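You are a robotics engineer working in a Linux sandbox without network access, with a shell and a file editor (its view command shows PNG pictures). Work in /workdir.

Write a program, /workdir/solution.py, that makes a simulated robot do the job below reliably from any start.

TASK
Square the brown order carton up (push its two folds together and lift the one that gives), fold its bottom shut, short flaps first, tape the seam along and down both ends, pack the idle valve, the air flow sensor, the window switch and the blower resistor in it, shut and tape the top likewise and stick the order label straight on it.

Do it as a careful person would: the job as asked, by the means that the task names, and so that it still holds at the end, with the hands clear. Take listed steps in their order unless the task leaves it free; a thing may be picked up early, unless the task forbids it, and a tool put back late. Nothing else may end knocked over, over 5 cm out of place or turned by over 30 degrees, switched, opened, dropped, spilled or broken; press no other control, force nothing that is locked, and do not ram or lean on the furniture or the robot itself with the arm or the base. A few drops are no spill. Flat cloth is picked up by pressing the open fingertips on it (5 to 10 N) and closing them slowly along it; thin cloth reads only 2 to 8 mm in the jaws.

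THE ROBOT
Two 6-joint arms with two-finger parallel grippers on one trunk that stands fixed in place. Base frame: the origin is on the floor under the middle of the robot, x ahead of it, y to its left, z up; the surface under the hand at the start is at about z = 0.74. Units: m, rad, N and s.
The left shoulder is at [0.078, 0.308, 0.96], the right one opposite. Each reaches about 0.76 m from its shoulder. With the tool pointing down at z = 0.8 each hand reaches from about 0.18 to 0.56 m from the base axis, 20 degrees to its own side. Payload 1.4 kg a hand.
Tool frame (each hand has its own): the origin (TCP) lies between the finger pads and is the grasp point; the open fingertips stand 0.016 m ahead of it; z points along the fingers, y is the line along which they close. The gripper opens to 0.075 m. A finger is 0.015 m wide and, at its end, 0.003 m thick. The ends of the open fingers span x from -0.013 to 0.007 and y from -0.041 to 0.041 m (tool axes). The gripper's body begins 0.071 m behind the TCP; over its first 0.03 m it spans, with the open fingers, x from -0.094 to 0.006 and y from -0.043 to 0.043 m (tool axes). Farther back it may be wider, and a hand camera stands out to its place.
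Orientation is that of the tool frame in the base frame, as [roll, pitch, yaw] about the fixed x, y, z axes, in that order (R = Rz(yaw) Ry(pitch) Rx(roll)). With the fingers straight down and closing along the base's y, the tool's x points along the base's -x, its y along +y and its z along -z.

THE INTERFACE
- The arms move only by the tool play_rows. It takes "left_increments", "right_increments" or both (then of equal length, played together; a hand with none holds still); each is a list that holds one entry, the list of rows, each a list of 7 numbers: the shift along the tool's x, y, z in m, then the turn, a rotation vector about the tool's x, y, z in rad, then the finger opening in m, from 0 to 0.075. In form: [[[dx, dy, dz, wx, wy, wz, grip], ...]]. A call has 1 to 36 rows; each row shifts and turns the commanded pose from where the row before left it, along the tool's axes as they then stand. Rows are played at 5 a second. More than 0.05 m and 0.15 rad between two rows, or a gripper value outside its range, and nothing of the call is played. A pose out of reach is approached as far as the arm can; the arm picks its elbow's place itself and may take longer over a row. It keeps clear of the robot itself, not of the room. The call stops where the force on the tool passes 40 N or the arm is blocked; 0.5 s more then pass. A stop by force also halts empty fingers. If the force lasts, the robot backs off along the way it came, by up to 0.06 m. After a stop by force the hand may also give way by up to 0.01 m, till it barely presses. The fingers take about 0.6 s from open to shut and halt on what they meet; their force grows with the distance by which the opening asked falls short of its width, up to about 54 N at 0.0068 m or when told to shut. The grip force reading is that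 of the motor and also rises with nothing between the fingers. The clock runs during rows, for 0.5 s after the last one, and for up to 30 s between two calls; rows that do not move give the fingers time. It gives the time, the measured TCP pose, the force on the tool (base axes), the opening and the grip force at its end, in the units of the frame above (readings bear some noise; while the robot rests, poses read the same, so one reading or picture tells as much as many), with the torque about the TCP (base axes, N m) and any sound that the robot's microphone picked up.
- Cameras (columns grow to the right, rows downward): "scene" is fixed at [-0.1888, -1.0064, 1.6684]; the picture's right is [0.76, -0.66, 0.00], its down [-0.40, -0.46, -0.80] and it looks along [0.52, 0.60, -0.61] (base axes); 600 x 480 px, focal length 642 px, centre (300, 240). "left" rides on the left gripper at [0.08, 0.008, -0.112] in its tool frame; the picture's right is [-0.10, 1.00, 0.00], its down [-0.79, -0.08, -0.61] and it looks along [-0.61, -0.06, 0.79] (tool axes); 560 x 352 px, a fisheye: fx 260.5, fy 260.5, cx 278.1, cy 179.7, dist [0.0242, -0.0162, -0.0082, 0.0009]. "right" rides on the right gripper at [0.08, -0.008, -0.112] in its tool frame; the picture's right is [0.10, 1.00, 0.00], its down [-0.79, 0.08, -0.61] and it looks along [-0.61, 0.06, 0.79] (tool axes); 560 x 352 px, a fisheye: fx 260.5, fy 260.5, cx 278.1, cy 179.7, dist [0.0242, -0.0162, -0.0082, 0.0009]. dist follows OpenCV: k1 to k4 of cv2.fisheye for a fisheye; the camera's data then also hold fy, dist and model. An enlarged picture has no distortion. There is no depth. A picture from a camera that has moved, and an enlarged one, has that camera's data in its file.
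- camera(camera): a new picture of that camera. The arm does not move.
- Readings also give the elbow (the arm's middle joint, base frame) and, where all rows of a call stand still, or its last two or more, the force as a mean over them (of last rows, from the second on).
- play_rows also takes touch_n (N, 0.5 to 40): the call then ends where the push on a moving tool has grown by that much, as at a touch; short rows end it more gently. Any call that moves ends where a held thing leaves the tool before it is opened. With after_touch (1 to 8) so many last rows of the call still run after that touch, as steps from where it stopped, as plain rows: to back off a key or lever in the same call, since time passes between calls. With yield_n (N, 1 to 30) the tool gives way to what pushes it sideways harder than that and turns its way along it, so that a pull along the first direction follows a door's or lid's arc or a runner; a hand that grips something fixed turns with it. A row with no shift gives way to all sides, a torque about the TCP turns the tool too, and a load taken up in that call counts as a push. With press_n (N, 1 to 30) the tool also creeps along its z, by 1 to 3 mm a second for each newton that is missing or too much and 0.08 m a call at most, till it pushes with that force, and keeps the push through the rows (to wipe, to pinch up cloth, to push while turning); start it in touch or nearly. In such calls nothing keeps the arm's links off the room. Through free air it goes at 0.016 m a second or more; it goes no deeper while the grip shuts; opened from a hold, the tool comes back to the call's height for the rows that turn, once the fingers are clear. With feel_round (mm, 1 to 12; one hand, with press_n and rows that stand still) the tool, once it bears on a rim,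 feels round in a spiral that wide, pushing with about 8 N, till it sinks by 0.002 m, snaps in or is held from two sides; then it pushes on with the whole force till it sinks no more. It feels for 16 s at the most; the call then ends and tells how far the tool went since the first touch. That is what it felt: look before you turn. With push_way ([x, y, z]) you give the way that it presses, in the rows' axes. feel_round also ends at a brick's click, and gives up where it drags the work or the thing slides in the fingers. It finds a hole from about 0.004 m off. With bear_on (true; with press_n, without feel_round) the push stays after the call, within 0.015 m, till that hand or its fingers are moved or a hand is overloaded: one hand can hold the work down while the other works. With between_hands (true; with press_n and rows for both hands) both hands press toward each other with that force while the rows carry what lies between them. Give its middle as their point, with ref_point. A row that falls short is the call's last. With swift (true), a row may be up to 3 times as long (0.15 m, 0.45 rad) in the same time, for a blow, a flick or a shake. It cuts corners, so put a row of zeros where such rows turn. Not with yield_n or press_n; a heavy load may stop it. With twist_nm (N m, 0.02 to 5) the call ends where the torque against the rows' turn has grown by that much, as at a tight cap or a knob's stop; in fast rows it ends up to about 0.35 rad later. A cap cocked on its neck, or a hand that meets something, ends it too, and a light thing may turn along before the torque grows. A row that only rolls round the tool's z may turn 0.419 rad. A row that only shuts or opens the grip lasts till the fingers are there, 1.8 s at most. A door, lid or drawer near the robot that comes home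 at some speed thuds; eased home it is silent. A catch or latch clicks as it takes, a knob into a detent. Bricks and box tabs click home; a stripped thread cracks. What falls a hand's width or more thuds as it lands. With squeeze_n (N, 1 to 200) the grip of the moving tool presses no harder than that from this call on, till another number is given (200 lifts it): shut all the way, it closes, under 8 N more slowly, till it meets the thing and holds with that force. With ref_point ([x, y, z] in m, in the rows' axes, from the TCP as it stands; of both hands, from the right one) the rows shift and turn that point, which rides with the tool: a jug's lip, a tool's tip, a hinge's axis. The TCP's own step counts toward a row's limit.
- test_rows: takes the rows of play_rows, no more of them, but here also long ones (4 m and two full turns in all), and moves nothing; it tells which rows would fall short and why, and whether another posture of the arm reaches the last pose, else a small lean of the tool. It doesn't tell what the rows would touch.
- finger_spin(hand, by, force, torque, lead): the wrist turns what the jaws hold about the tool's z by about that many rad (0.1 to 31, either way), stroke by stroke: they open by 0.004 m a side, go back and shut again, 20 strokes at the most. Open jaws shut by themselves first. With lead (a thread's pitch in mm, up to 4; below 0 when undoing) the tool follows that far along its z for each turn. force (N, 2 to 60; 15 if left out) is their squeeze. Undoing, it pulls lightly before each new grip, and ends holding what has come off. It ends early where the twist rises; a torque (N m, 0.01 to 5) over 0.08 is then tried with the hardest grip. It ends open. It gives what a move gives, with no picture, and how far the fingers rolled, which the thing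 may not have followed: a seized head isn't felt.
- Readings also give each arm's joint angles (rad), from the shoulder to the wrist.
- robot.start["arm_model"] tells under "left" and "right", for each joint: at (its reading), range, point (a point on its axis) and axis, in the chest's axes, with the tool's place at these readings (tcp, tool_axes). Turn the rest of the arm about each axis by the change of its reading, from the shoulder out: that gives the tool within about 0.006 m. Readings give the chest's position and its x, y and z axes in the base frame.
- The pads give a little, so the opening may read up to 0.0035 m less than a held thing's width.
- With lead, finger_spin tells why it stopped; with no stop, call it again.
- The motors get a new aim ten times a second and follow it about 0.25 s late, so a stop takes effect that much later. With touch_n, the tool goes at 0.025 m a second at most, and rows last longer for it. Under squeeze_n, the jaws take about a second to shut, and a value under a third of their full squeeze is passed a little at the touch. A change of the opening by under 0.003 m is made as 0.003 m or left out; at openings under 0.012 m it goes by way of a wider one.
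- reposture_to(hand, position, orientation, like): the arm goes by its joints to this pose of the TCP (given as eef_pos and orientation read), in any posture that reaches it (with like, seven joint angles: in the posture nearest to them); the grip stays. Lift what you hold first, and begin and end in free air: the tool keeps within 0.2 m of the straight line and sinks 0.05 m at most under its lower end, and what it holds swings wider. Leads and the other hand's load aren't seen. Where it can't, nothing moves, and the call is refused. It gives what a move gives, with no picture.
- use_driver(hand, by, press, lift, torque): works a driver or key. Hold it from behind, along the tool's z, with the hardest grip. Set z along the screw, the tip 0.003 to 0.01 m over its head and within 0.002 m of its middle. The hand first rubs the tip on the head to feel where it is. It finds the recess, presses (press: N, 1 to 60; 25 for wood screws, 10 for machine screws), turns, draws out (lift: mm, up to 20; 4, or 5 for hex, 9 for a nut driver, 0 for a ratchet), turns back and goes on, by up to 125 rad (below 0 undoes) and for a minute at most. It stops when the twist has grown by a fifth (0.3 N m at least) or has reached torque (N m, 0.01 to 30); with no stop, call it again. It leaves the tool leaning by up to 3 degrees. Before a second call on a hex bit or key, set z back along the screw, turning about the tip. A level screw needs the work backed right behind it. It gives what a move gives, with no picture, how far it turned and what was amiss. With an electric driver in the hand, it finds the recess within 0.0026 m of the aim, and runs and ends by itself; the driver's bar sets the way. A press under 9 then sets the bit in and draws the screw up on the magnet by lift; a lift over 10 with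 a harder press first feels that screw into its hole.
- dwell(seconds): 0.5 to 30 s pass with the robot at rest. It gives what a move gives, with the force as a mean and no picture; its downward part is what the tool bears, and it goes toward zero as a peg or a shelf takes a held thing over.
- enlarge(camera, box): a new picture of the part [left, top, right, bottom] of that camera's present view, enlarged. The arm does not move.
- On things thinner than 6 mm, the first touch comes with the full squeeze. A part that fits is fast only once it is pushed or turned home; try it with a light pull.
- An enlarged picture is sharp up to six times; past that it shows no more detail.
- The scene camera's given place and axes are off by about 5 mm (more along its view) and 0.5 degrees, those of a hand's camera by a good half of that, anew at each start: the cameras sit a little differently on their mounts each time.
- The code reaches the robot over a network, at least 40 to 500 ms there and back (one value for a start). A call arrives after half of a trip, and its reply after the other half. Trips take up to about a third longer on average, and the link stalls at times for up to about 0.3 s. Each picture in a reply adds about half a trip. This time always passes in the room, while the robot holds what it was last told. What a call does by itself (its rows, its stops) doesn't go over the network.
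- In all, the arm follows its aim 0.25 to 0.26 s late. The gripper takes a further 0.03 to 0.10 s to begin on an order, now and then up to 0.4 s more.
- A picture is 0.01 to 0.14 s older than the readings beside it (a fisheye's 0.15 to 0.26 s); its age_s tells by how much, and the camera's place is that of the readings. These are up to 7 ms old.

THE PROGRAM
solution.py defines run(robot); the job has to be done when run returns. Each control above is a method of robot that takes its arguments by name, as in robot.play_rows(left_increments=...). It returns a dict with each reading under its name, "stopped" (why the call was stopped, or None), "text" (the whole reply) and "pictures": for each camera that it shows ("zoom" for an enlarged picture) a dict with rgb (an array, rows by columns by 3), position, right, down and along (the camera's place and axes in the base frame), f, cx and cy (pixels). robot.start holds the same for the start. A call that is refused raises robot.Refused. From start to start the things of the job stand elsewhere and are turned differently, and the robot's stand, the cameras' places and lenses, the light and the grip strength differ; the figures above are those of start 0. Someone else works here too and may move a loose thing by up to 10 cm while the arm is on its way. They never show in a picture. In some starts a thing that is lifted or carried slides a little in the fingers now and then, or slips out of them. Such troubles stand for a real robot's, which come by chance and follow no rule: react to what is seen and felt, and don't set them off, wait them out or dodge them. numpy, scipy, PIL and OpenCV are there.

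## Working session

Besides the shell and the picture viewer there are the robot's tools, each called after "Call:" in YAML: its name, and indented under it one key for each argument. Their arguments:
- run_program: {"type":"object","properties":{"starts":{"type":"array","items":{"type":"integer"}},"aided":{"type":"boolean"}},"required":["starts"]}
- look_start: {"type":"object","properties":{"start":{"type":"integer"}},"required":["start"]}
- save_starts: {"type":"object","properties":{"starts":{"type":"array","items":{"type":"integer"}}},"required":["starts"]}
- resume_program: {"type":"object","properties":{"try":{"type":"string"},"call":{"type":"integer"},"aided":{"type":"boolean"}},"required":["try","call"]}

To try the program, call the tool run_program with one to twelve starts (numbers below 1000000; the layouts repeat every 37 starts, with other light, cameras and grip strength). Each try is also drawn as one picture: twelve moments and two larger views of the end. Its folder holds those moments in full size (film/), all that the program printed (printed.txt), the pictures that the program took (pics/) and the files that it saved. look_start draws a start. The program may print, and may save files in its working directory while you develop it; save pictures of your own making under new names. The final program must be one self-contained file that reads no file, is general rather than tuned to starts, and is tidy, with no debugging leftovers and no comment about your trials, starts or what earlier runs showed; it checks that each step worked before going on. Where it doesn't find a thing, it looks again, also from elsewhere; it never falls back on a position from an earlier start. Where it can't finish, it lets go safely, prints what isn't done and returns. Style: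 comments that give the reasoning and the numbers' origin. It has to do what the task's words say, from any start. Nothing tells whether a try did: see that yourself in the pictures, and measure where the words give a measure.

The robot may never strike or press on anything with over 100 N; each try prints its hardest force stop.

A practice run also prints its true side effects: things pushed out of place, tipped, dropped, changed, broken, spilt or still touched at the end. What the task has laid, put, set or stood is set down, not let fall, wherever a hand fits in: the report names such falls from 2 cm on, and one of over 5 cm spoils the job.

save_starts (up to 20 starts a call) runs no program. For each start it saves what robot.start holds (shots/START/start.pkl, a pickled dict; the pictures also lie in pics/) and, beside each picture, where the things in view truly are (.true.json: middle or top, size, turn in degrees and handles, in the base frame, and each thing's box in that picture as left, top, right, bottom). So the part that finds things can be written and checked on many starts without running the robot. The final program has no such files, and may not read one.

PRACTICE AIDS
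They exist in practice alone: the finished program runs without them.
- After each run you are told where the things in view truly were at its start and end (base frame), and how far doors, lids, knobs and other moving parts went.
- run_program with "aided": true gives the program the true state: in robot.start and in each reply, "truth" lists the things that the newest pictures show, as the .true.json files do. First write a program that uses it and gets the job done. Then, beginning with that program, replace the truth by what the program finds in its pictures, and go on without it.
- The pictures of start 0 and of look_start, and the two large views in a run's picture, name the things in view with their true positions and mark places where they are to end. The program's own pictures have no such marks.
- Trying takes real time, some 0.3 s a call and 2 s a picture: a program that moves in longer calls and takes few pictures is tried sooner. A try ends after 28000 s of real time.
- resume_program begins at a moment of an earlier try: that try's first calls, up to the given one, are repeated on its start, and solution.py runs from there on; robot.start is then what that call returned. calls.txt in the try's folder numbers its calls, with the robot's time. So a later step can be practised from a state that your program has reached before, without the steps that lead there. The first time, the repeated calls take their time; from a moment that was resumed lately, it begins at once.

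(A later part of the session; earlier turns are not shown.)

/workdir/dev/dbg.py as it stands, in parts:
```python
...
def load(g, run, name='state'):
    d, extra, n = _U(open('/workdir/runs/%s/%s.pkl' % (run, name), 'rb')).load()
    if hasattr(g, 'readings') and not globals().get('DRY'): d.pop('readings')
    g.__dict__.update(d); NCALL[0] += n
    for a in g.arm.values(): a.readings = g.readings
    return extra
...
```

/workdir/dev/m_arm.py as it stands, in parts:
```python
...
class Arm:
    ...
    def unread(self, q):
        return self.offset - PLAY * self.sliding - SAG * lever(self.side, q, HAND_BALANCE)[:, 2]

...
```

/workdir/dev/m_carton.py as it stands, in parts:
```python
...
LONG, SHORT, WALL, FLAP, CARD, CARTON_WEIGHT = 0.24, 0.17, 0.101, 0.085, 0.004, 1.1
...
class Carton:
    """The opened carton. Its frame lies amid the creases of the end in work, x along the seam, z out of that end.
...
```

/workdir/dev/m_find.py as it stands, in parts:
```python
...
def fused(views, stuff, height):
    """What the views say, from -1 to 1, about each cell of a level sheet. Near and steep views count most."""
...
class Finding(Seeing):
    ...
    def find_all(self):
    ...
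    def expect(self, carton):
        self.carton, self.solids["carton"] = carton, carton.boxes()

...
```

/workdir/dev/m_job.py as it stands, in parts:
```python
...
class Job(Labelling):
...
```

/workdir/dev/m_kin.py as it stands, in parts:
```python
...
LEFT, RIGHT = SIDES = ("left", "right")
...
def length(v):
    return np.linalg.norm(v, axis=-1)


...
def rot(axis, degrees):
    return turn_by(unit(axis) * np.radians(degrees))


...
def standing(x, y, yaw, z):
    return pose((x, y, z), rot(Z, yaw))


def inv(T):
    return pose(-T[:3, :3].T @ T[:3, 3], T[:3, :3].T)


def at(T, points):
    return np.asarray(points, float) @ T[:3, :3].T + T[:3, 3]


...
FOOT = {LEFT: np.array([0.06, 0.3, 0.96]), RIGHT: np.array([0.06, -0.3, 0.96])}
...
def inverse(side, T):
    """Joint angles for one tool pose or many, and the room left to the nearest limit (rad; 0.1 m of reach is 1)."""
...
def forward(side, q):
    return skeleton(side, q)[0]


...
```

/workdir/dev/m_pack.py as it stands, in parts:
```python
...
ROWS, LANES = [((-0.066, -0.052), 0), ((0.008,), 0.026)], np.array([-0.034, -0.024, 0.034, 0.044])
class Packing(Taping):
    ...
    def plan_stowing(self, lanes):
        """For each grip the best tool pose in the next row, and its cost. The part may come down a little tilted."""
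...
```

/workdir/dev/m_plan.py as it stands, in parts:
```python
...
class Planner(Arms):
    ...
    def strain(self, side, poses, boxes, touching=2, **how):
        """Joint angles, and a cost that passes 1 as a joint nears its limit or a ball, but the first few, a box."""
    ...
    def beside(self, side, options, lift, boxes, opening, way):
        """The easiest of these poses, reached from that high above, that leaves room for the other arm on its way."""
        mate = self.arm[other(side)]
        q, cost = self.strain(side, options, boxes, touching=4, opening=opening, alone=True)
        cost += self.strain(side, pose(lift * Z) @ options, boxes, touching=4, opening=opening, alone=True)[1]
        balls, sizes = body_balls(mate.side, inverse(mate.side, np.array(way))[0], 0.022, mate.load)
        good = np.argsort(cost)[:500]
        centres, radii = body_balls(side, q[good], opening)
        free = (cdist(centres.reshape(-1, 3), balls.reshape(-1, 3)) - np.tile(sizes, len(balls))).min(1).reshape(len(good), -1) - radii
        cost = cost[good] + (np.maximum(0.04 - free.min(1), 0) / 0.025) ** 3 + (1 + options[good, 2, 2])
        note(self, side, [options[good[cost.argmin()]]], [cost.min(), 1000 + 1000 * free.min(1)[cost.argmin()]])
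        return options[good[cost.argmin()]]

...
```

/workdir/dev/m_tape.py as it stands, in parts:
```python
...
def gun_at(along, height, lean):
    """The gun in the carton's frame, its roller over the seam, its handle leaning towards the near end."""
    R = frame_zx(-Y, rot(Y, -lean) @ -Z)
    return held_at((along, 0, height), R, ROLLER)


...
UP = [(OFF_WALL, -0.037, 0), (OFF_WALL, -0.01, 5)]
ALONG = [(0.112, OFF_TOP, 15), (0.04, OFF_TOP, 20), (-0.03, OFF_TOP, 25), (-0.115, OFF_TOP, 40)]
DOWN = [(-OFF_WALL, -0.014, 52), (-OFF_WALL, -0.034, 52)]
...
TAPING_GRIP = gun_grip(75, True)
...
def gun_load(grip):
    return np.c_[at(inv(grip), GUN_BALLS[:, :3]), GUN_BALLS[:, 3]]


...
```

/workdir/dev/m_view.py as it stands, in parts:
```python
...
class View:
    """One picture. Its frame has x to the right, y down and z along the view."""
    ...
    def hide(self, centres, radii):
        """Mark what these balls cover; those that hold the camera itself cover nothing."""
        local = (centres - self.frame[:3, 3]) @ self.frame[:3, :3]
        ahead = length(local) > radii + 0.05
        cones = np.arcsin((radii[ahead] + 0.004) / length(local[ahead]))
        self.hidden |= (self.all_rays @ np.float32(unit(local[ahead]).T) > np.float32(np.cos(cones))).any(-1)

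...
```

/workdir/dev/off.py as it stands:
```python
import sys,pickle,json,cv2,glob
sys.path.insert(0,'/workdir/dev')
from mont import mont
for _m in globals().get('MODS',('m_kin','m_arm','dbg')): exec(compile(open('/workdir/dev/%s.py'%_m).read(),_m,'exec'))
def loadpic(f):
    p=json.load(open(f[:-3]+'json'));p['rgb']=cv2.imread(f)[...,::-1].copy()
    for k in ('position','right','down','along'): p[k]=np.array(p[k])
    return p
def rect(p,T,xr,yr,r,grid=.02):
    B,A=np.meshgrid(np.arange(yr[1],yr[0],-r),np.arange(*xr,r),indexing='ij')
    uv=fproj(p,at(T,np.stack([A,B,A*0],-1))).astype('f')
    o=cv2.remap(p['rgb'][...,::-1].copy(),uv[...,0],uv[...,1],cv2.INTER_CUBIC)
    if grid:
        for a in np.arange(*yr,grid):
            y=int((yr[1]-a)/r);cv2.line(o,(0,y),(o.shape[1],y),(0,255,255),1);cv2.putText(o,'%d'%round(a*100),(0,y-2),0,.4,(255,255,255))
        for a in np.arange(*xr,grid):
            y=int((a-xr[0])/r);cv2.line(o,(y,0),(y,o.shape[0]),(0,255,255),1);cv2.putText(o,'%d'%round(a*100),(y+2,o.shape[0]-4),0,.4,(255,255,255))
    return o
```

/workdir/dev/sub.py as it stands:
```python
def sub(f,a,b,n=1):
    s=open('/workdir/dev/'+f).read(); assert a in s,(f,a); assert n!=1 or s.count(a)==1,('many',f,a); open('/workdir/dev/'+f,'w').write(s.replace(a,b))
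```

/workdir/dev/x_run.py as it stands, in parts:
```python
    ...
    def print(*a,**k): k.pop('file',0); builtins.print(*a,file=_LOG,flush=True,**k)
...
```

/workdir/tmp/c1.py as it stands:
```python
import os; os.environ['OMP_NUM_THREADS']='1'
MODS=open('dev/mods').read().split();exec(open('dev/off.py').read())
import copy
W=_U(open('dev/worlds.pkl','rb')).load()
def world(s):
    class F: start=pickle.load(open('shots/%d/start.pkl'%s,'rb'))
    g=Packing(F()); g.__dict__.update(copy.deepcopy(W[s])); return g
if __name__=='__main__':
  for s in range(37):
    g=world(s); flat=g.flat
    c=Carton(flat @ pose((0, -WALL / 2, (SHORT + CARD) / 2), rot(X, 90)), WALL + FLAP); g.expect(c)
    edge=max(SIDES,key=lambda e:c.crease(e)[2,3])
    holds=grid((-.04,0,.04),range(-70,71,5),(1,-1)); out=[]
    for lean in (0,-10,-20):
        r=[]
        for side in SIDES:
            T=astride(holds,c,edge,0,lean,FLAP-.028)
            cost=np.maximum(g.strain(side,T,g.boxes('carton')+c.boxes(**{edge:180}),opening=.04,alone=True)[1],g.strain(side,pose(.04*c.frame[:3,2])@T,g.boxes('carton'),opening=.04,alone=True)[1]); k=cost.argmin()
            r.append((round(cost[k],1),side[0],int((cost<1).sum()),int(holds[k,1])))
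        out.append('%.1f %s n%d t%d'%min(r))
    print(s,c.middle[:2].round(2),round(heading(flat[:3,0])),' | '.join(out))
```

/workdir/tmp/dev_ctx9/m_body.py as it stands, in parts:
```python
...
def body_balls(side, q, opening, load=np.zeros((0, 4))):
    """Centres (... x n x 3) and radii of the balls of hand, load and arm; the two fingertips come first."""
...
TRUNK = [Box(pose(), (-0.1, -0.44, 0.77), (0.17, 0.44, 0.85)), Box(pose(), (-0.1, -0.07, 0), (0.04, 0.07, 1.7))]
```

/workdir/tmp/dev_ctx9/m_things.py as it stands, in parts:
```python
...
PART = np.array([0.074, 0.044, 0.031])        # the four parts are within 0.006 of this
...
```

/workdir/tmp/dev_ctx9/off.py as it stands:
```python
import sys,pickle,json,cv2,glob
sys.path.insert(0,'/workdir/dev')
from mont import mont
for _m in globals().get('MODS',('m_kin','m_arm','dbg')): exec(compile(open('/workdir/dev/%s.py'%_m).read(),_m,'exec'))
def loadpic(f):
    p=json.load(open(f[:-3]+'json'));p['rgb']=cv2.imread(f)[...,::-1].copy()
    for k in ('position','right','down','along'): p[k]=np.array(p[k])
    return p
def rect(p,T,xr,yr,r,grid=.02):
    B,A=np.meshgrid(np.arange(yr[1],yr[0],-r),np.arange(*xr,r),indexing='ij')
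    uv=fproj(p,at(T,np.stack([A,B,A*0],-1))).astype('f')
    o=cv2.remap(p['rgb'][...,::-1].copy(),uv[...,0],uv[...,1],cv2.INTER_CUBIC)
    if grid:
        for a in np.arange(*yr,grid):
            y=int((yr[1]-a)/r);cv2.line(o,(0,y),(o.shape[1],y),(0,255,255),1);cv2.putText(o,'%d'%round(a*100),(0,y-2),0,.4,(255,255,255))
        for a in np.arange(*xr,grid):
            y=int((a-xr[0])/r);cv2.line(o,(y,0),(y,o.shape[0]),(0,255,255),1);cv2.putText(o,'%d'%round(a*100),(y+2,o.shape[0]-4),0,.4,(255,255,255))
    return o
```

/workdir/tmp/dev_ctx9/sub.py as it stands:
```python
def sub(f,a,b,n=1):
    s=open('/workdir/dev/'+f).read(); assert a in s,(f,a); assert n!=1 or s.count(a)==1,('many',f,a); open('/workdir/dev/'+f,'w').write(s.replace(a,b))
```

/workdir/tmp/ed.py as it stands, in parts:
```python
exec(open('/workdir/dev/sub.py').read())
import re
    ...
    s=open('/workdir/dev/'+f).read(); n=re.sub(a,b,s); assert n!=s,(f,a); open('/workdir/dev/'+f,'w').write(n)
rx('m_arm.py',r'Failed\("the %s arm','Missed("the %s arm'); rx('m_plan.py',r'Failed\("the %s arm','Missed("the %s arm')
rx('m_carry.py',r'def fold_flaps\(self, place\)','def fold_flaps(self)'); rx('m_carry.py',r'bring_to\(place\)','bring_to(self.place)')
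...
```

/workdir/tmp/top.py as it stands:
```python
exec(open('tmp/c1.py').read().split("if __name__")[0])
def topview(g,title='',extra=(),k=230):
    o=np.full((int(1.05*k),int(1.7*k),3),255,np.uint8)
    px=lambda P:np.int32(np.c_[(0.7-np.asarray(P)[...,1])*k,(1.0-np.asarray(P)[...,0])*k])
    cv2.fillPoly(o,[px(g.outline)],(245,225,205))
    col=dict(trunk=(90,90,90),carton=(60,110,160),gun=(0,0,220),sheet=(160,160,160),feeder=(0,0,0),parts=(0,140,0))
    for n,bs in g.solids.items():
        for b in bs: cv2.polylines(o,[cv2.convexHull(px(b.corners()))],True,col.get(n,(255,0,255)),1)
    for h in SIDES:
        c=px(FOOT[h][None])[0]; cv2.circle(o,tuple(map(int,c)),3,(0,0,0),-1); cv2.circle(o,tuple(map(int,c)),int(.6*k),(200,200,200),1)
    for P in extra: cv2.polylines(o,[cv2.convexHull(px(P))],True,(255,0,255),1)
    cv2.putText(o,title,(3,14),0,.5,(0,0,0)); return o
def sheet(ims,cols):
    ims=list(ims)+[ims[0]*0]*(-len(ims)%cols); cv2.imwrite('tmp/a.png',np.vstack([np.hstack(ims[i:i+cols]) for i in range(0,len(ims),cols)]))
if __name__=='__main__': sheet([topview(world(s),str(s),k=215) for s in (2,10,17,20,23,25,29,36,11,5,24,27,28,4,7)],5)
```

View /workdir/tmp/a.png

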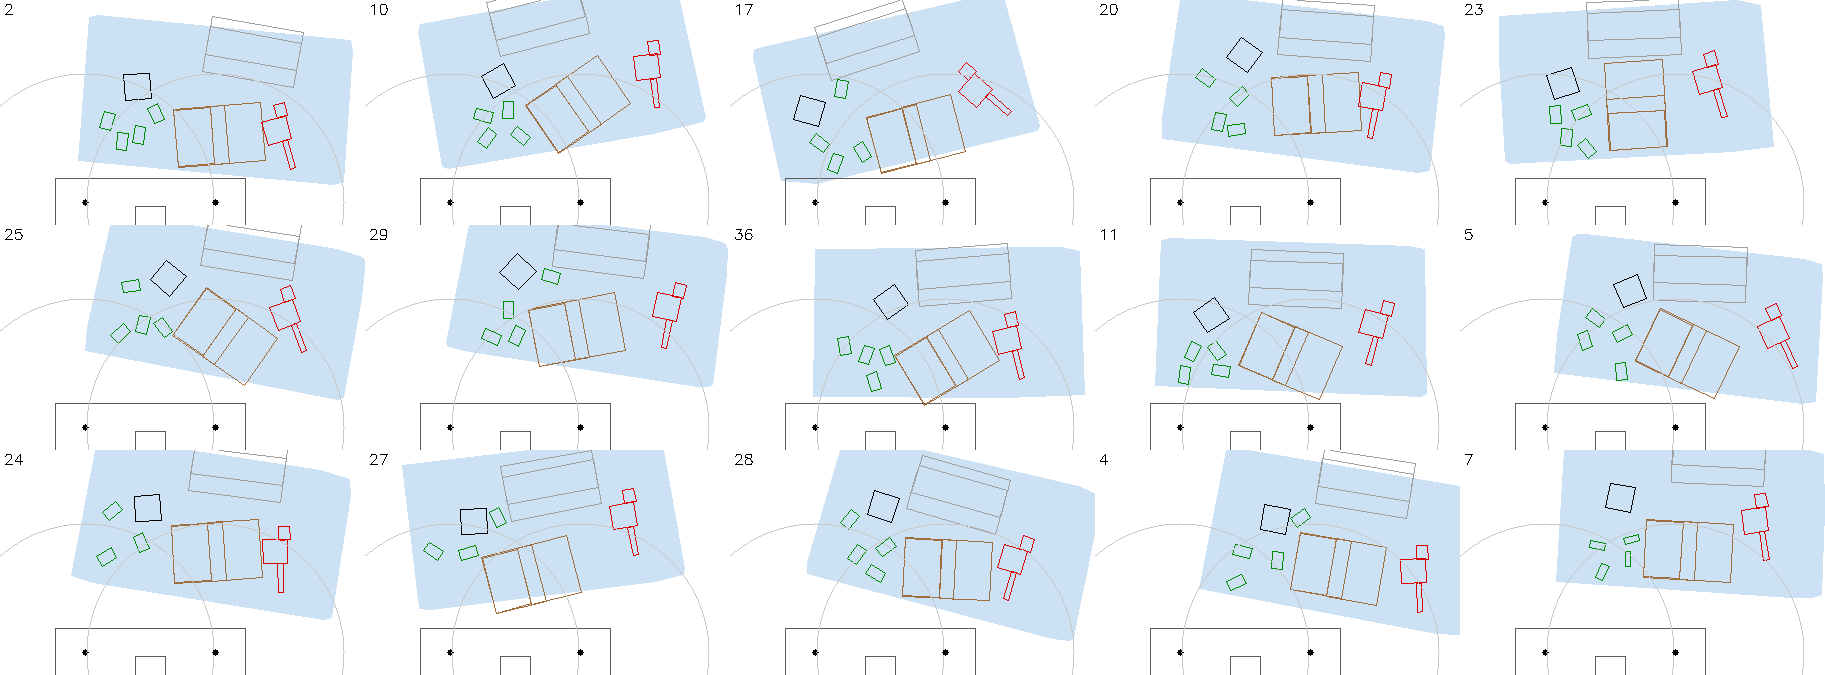

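```bash
cd /workdir; cat > tmp/sv.py <<'E'
exec(open('tmp/top.py').read().split("if __name__=='__main__': sheet")[0])
import re
def survey_of(d):
    s=int(re.search(r'start(\d+)',d)[1])%37
    class F: start=pickle.load(open('shots/%d/start.pkl'%s,'rb'))
    g=Job(F()); load(g,d.split('/')[-1],'found'); views=[]
    for f in [f for f in sorted(glob.glob(d+'/pics/*.png')) if not f.split('/')[-1].startswith('000')][:14]:
        p=loadpic(f); side=f.split('_')[-1][:-4]; v=View(side,p); a=g.arm[side]
        nominal=g.eye[side][0]@inv(a.mount); q=inverse(side,v.frame@inv(nominal))[0]; a.sliding=np.zeros(6); q=q+a.unread(q)
        v.joints,v.frame=q,forward(side,q)@g.eye[side][0]; views.append(v)
    for k,v in enumerate(views):
        for w in views[k//2*2:k//2*2+2]: v.hide(*body_balls(w.name,w.joints,0))
    return g,views
def gmap(m): return cv2.resize(np.uint8(127+127*np.clip(m,-1,1))[::-1,::-1],None,fx=2,fy=2,interpolation=0)
if __name__=='__main__':
    ims=[]
    for d in sys.argv[1:]:
        g,views=survey_of('runs/'+d); g.solids={'trunk':TRUNK}; g.table=.74; g.survey=lambda:views
        t=fused(views,'thing',.74); g.find_all()
        ims+=[gmap(t),gmap(fused(views,'part',g.table+PART[2]/2))]
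    sheet(ims,2)
E
python3 tmp/sv.py 078_start24 078_start27
```

```text
  gun match 0.96 [ 0.49  -0.587  0.756]
  parts [29] 0.715 0.174 y-45 m0.63 | 0.567 0.040 y24 m0.62 | 0.501 0.202 y-60 m0.61 | 0.467 0.076 y70 m0.60
  gun match 0.90 [ 0.652 -0.513  0.773]
  parts [58] 0.518 0.221 y-73 m0.85 | 0.524 0.380 y53 m0.66 | 0.685 0.083 y25 m0.67 | 0.377 0.369 y38 m0.36
```

View /workdir/tmp/a.png

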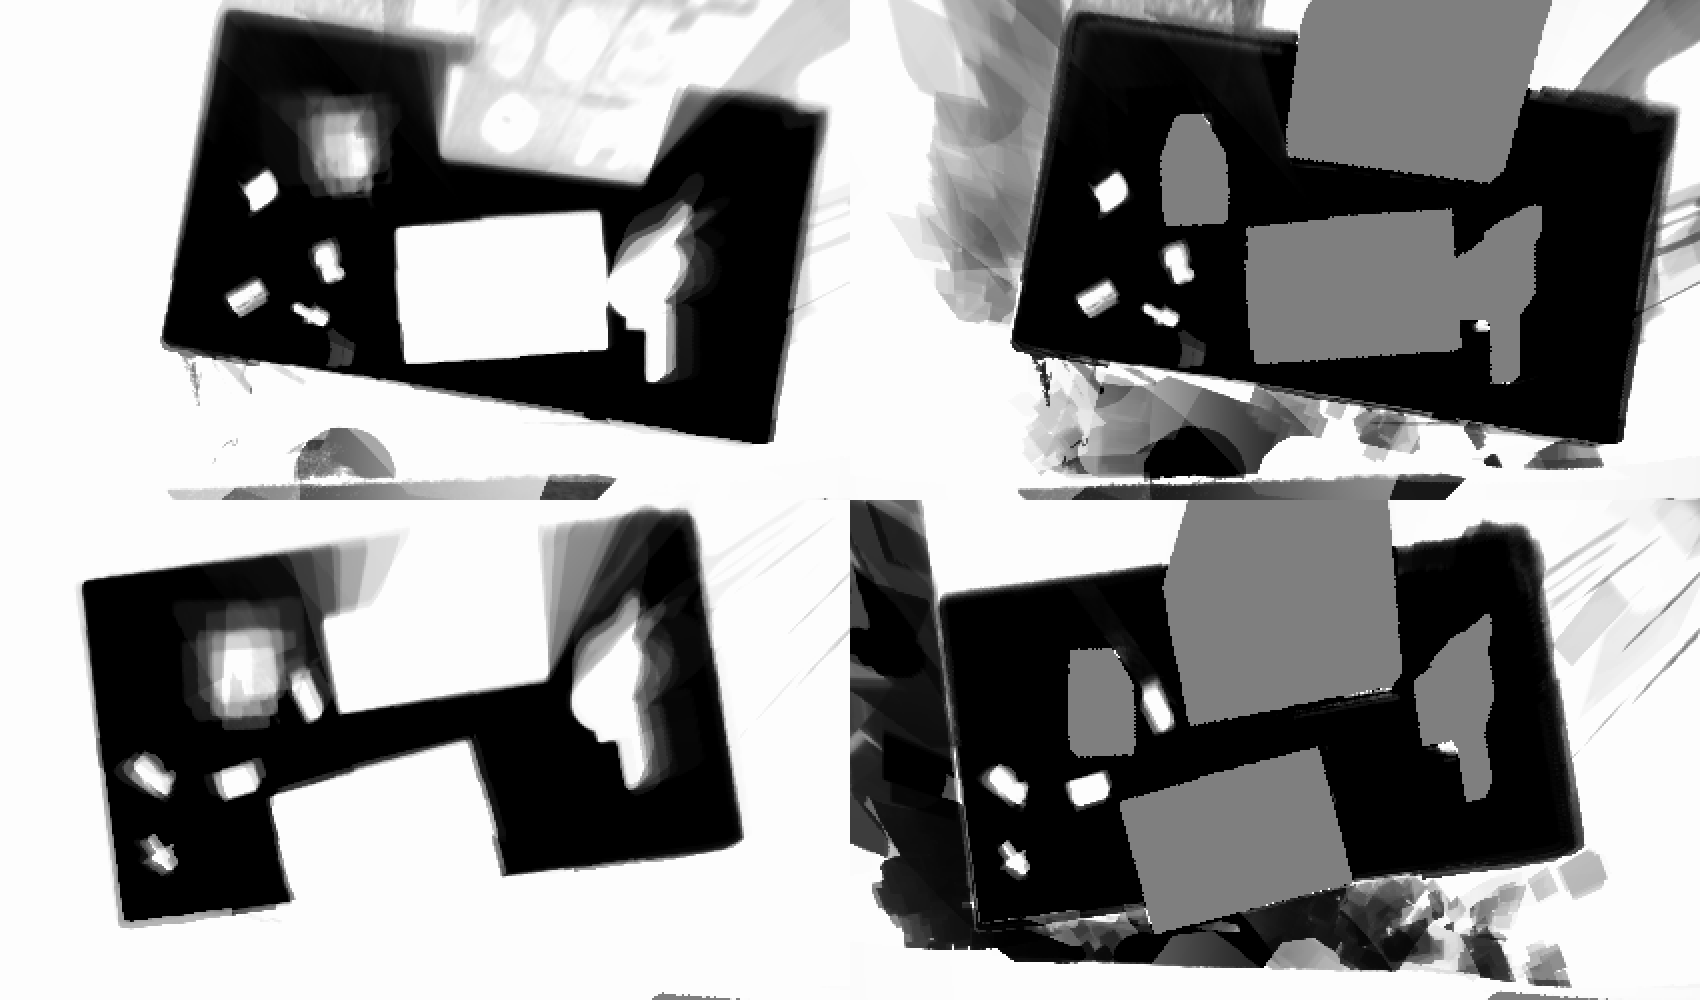

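```bash
cd /workdir; cat > tmp/t2.py <<'E'
exec(open('tmp/c1.py').read().split("if __name")[0])
g=world(1); g.solids={'trunk':TRUNK}; print(g.table)
ST=DOWN+UP+ALONG+[(-0.142,-0.065,27),(-0.137,-0.06,52),(0.165,-0.037,0),(0.138,0.025,12),(-0.15,0.022,52),(-0.17,-0.04,32),(-.155,-.065,32)]
rs=np.arange(.28,.56,.03); rel=np.arange(-110,-29,10)
def fr(r,a,h): return standing(*(FOOT[RIGHT]+r*(rot(Z,20)@X))[:2],20+a,g.table+h)
for h in (WALL+FLAP,WALL+CARD/2):
    print('tape h',h,rel)
    for r in rs:
        print('%.2f'%r,' '.join('%5.1f'%min(99,g.strain(RIGHT,np.array([fr(r,a,h)@gun_at(*s)@TAPING_GRIP for s in ST]),TRUNK,opening=.022,alone=True,load=gun_load(TAPING_GRIP)[2:])[1].max()) for a in rel))
print('stow')
for r in rs:
    out=[]
    for a in rel:
        g.expect(Carton(fr(r,a,WALL+CARD/2),WALL+CARD/2)); c=[]
        for g.packed in (0,2):
            for l in (LANES[:2],LANES[2:]): c.append(g.plan_stowing(l)[1].min())
        out.append('%5.1f'%min(99,max(c)))
    print('%.2f'%r,' '.join(out))
E
time python3 tmp/t2.py
```

```text
0.7269921059836868
tape h 0.186 [-110 -100  -90  -80  -70  -60  -50  -40  -30]
0.28   0.3   0.4  15.9  95.8  99.0  99.0  42.3  44.8  99.0
0.31   0.1   0.0   2.5  35.3  99.0  99.0  47.2  12.9  99.0
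0.34   0.0   0.0   0.1   8.2  47.1  99.0  32.5   6.0  99.0
0.37   0.0   0.0   0.0   0.4  13.4  40.8   5.4   3.0  99.0
0.40   0.6   0.0   0.0   0.0   1.6   5.6   5.8   2.5  99.0
0.43  99.0   0.0   0.0   0.0   0.0   0.1   0.4  99.0  99.0
0.46  99.0   0.0   0.0   0.0   0.0   0.0   1.8  99.0  99.0
0.49  99.0   0.3   0.0   0.0   0.0   0.0  99.0  99.0  99.0
0.52  99.0  99.0   0.0   0.0   0.0  99.0  99.0  99.0  99.0
0.55  99.0  99.0   0.0   0.0   0.1  99.0  99.0  99.0  99.0
tape h 0.10300000000000001 [-110 -100  -90  -80  -70  -60  -50  -40  -30]
0.28   1.2   1.7  15.9  95.8  99.0  99.0  42.3  99.0  99.0
0.31   0.1   1.4   2.3  35.3  99.0  99.0  47.2  99.0  99.0
0.34   0.0   0.0   1.6   8.2  47.1  99.0  99.0  99.0  99.0
0.37   0.0   0.0   0.1   1.5  13.4  40.8  99.0  99.0  99.0
0.40   0.0   0.0   0.0   0.1   1.6   5.6   5.8  99.0  99.0
0.43   0.0   0.0   0.0   0.0   0.0   0.1   1.2  99.0  99.0
0.46   2.0   0.0   0.0   0.0   0.0   0.0   0.2  99.0  99.0
0.49  99.0   0.0   0.0   0.0   0.0   0.0   0.4  99.0  99.0
0.52  99.0   0.0   0.0   0.0   0.0   0.0  99.0  99.0  99.0
0.55  99.0  99.0   0.0   0.0   0.0   1.6  99.0  99.0  99.0
stow
0.28   4.4   4.4   4.4   4.4   4.2   4.2   6.4   7.4   9.1
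0.31   4.4   4.4   4.4   4.4   4.2   4.2   6.5   7.4   9.1
0.34   4.4   4.4   4.4   4.4   4.2   4.3   6.6   7.5   9.1
0.37   4.4   4.4   4.4   4.4   4.2   4.3   6.7   7.6   9.1
0.40   4.4   4.4   4.4   4.4   4.2   4.3   6.8   7.7   9.1
0.43   4.4   4.4   4.4   4.4   4.2   4.3   7.0   7.7   9.5
0.46   4.4   4.4   4.4   4.4   4.2   4.3   6.9   7.8   9.7
0.49   4.4   4.4   4.4   4.4   4.2   4.3   6.7   9.1  12.0
0.52   4.4   4.4   4.4   4.4   4.2   4.3   7.0  13.7  16.8
0.55   4.5   4.7   5.6   5.1   4.2   4.4   7.5  26.9  27.2
real	1m17.455s
user	1m17.395s
sys	0m0.044s
```

```bash
cd /workdir; cat > tmp/t3.py <<'E'
exec(open('tmp/c1.py').read().split("if __name")[0])
g=world(1); g.solids={'trunk':TRUNK}
class Stop(Exception): pass
def note(g,side,way,costs): raise Stop(costs[0])
def cost(f):
    try: f()
    except Stop as e: return min(99,e.args[0])
g.gun_hold=TAPING_GRIP; g.arm[RIGHT].load=gun_load(TAPING_GRIP)
h=[WALL+FLAP,WALL+CARD/2][int(sys.argv[1])]; rel=(-95,-85,-75,-65,-55)
print('h',h,rel)
for b in (0,10,20,30,40,50):
    for r in (.4,.46,.52):
        out=[]
        for a in rel:
            g.expect(Carton(standing(*(FOOT[RIGHT]+r*(rot(Z,b)@X))[:2],b+a,g.table+h),h))
            sh=at(inv(g.carton.frame),FOOT[LEFT])
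            out.append('%4.1f/%4.1f(%3.0f)'%(cost(g.hold_flaps),cost(g.hold_beside),100*sh[1]))
        print(b,'%.2f d%.2f'%(r,length(sh[:2])),' '.join(out))
E
time (python3 tmp/t3.py 0 > tmp/o0 & python3 tmp/t3.py 1 > tmp/o1; wait); cat tmp/o0 tmp/o1
```

```text
h 0.186 (-95, -85, -75, -65, -55)
0 0.40 d0.72  0.8/56.1(-45)  0.5/55.8(-35)  0.5/36.5(-23)  0.5/ 8.0(-11)  0.5/ 2.4(  2)
0 0.46 d0.76 99.0/99.0(-51)  2.3/68.4(-41)  0.8/62.4(-29)  0.8/46.9(-16)  0.8/13.5( -3)
0 0.52 d0.79 99.0/99.0(-57) 99.0/99.0(-47) 99.0/99.0(-35) 99.0/99.0(-22) 99.0/57.1( -8)
10 0.40 d0.66  0.3/57.7(-35)  0.3/20.4(-24)  0.2/ 5.4(-13)  0.2/ 1.1( -2)  0.2/ 0.7( 10)
10 0.46 d0.69  0.4/38.6(-41)  0.4/39.0(-30)  0.3/19.1(-19)  0.3/ 2.6( -7)  0.3/ 1.1(  5)
10 0.52 d0.72  0.8/58.0(-47)  0.5/56.2(-36)  0.5/36.1(-25)  0.5/12.1(-13)  0.5/ 3.0( -0)
20 0.40 d0.60  0.2/35.1(-24)  0.2/ 5.0(-14)  0.2/ 1.9( -4)  0.2/ 0.5(  6)  0.2/ 0.3( 16)
20 0.46 d0.62  0.2/41.3(-30)  0.2/ 9.3(-20)  0.2/ 3.7(-10)  0.2/ 0.7(  1)  0.2/ 0.5( 11)
20 0.52 d0.65  0.3/51.5(-36)  0.2/23.5(-26)  0.2/ 7.6(-16)  0.2/ 1.2( -5)  0.2/ 0.7(  7)
30 0.40 d0.53  0.2/14.2(-14)  0.2/ 4.0( -5)  0.2/ 1.2(  4)  0.2/ 0.2( 13)  0.2/ 0.3( 22)
30 0.46 d0.54  0.2/37.1(-20)  0.2/ 9.1(-11)  0.2/ 1.2( -2)  0.2/ 1.3(  7)  0.2/ 0.2( 17)
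30 0.52 d0.56  0.2/48.8(-26)  0.2/18.0(-17)  0.2/ 3.1( -8)  0.2/ 0.8(  2)  0.2/ 0.4( 12)
40 0.40 d0.46  0.2/13.8( -5)  0.2/ 7.0(  3)  0.2/ 5.4( 11)  0.2/ 1.4( 18)  0.2/ 2.0( 25)
40 0.46 d0.47  0.2/19.4(-11)  0.2/ 9.3( -3)  0.2/ 1.7(  5)  0.2/ 4.0( 13)  0.2/ 1.5( 20)
40 0.52 d0.48  0.2/43.4(-17)  0.2/13.3( -9)  0.2/ 7.1( -1)  0.2/ 1.2(  7)  0.2/ 2.7( 15)
50 0.40 d0.39  0.2/10.8(  3)  0.2/ 4.0(  9)  0.2/ 1.6( 16)  0.2/ 1.9( 22)  0.2/ 0.9( 27)
50 0.46 d0.39  0.2/34.5( -3)  0.2/ 8.4(  3)  0.2/ 3.6( 10)  0.2/ 1.3( 16)  0.2/ 2.0( 22)
50 0.52 d0.39  0.2/49.1( -9)  0.2/27.7( -3)  0.2/ 7.2(  4)  0.2/ 3.1( 11)  0.2/ 1.4( 17)
h 0.10300000000000001 (-95, -85, -75, -65, -55)
0 0.40 d0.72  0.5/52.2(-45)  0.4/52.4(-35)  0.3/24.4(-23)  0.3/ 5.0(-11)  0.3/ 1.9(  2)
0 0.46 d0.76  2.5/75.8(-51)  0.8/66.6(-41)  0.5/62.4(-29)  0.5/31.5(-16)  0.5/10.1( -3)
0 0.52 d0.79 99.0/99.0(-57) 99.0/99.0(-47)  3.8/99.0(-35)  1.6/81.8(-22)  1.2/54.4( -8)
10 0.40 d0.66  0.2/43.9(-35)  0.2/11.7(-24)  0.2/ 2.7(-13)  0.2/ 0.9( -2)  0.2/ 0.6( 10)
10 0.46 d0.69  0.3/49.9(-41)  0.2/24.3(-30)  0.2/ 9.3(-19)  0.2/ 1.9( -7)  0.2/ 0.9(  5)
10 0.52 d0.72  0.5/60.9(-47)  0.4/53.5(-36)  0.4/26.8(-25)  0.3/ 5.9(-13)  0.3/ 2.5( -0)
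20 0.40 d0.60  0.2/30.0(-24)  0.2/ 5.0(-14)  0.2/ 0.8( -4)  0.2/ 0.8(  6)  0.2/ 0.2( 16)
20 0.46 d0.62  0.2/38.9(-30)  0.2/10.3(-20)  0.2/ 2.3(-10)  0.2/ 0.8(  1)  0.2/ 0.5( 11)
20 0.52 d0.65  0.2/45.4(-36)  0.2/19.3(-26)  0.2/ 4.9(-16)  0.2/ 1.0( -5)  0.2/ 0.6(  7)
30 0.40 d0.53  0.2/ 8.8(-14)  0.2/ 5.5( -5)  0.2/ 0.8(  4)  0.2/ 2.2( 13)  0.2/ 1.4( 22)
30 0.46 d0.54  0.2/27.0(-20)  0.2/ 5.8(-11)  0.2/ 0.9( -2)  0.2/ 1.1(  7)  0.2/ 2.6( 17)
30 0.52 d0.56  0.2/30.6(-26)  0.2/ 9.2(-17)  0.2/ 1.5( -8)  0.2/ 1.2(  2)  0.2/ 0.3( 12)
40 0.40 d0.46  0.2/ 8.2( -5)  0.2/ 7.0(  3)  0.2/ 3.6( 11)  0.5/ 1.4( 18)  0.5/ 2.0( 25)
40 0.46 d0.47  0.2/12.2(-11)  0.2/ 7.3( -3)  0.2/ 6.6(  5)  0.2/ 2.9( 13)  0.2/ 1.5( 20)
40 0.52 d0.48  0.2/50.5(-17)  0.2/ 7.1( -9)  0.2/ 6.1( -1)  0.2/ 6.8(  7)  0.2/ 2.6( 15)
50 0.40 d0.39  0.4/16.5(  3)  0.6/ 4.0(  9)  0.7/ 1.6( 16)  0.4/ 1.9( 22)  0.2/ 0.9( 27)
50 0.46 d0.39  0.2/30.6( -3)  0.3/13.3(  3)  0.7/ 3.6( 10)  0.7/ 1.3( 16)  0.4/ 2.0( 22)
50 0.52 d0.39  0.2/55.5( -9)  0.2/24.9( -3)  0.2/ 9.8(  4)  0.4/ 3.1( 11)  0.6/ 1.4( 17)
real	0m16.485s
user	0m29.535s
sys	0m2.007s
```

```bash
cd /workdir; python3 - <<'E'
exec(open('/workdir/dev/sub.py').read())
sub('m_plan.py',"""        good = np.argsort(cost)[:500]
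        centres, radii = body_balls(side, q[good], opening)""","""        good = np.argsort(cost)[:2500]
        centres, radii = body_balls(side, q[good], opening)""")
E
time (python3 tmp/t3.py 0 > tmp/o0 & python3 tmp/t3.py 1 > tmp/o1; wait); sed 's/ *[0-9.]*\// /g' tmp/o0 > tmp/o2;  sed 's/ *[0-9.]*\// /g; s/([ 0-9-]*)//g' tmp/o1 | cut -d' ' -f4- > tmp/o3; paste tmp/o2 tmp/o3
```

```text
h 0.186 (-95, -85, -75, -65, -55)	-85, -75, -65, -55)
0 0.40 d0.72 56.1(-45) 55.8(-35) 36.5(-23)  8.0(-11)  2.4(  2)	52.2 52.4 24.4  5.0  1.9
0 0.46 d0.76 99.0(-51) 68.4(-41) 62.4(-29) 46.9(-16) 13.5( -3)	75.8 66.6 62.4 31.5 10.1
0 0.52 d0.79 99.0(-57) 99.0(-47) 99.0(-35) 99.0(-22) 57.1( -8)	99.0 99.0 99.0 81.8 54.4
10 0.40 d0.66 57.7(-35) 20.4(-24)  4.8(-13)  1.1( -2)  0.7( 10)	43.9 11.7  2.6  0.9  0.6
10 0.46 d0.69 38.6(-41) 39.0(-30) 19.1(-19)  2.6( -7)  1.1(  5)	49.9 24.3  9.3  1.9  0.9
10 0.52 d0.72 58.0(-47) 56.2(-36) 36.1(-25) 12.1(-13)  3.0( -0)	60.9 53.5 26.8  5.9  2.5
20 0.40 d0.60 27.3(-24)  3.6(-14)  1.2( -4)  0.5(  6)  0.3( 16)	18.2  2.4  0.7  0.4  0.2
20 0.46 d0.62 31.9(-30)  9.3(-20)  2.2(-10)  0.7(  1)  0.5( 11)	38.7  5.3  1.3  0.6  0.5
20 0.52 d0.65 51.5(-36) 23.5(-26)  7.2(-16)  1.2( -5)  0.7(  7)	45.4 16.5  2.7  1.0  0.6
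30 0.40 d0.53  5.7(-14)  1.5( -5)  0.4(  4)  0.2( 13)  0.2( 22)	 4.8  0.6  0.3  0.2  0.2
30 0.46 d0.54 19.3(-20)  2.8(-11)  0.8( -2)  0.4(  7)  0.2( 17)	16.6  1.3  0.5  0.3  0.2
30 0.52 d0.56 42.2(-26)  5.8(-17)  1.7( -8)  0.6(  2)  0.4( 12)	28.1  4.2  0.8  0.4  0.3
40 0.40 d0.46  5.6( -5)  1.2(  3)  0.2( 11)  0.2( 18)  0.2( 25)	 4.1  0.9  0.2  0.2  0.2
40 0.46 d0.47  9.5(-11)  3.3( -3)  0.4(  5)  0.2( 13)  0.2( 20)	 6.9  2.1  0.4  0.2  0.2
40 0.52 d0.48 26.7(-17)  6.4( -9)  1.3( -1)  0.3(  7)  0.2( 15)	23.9  3.0  0.9  0.3  0.2
50 0.40 d0.39  2.4(  3)  0.2(  9)  0.2( 16)  0.2( 22)  0.2( 27)	 7.6  0.2  0.2  0.2  0.2
50 0.46 d0.39 18.6( -3)  1.8(  3)  0.2( 10)  0.2( 16)  0.2( 22)	28.6  5.9  0.2  0.2  0.2
50 0.52 d0.39 35.3( -9) 16.2( -3)  1.0(  4)  0.2( 11)  0.2( 17)	46.9 23.0  3.7  0.2  0.2
real	0m25.028s
user	0m42.261s
sys	0m5.917s
```

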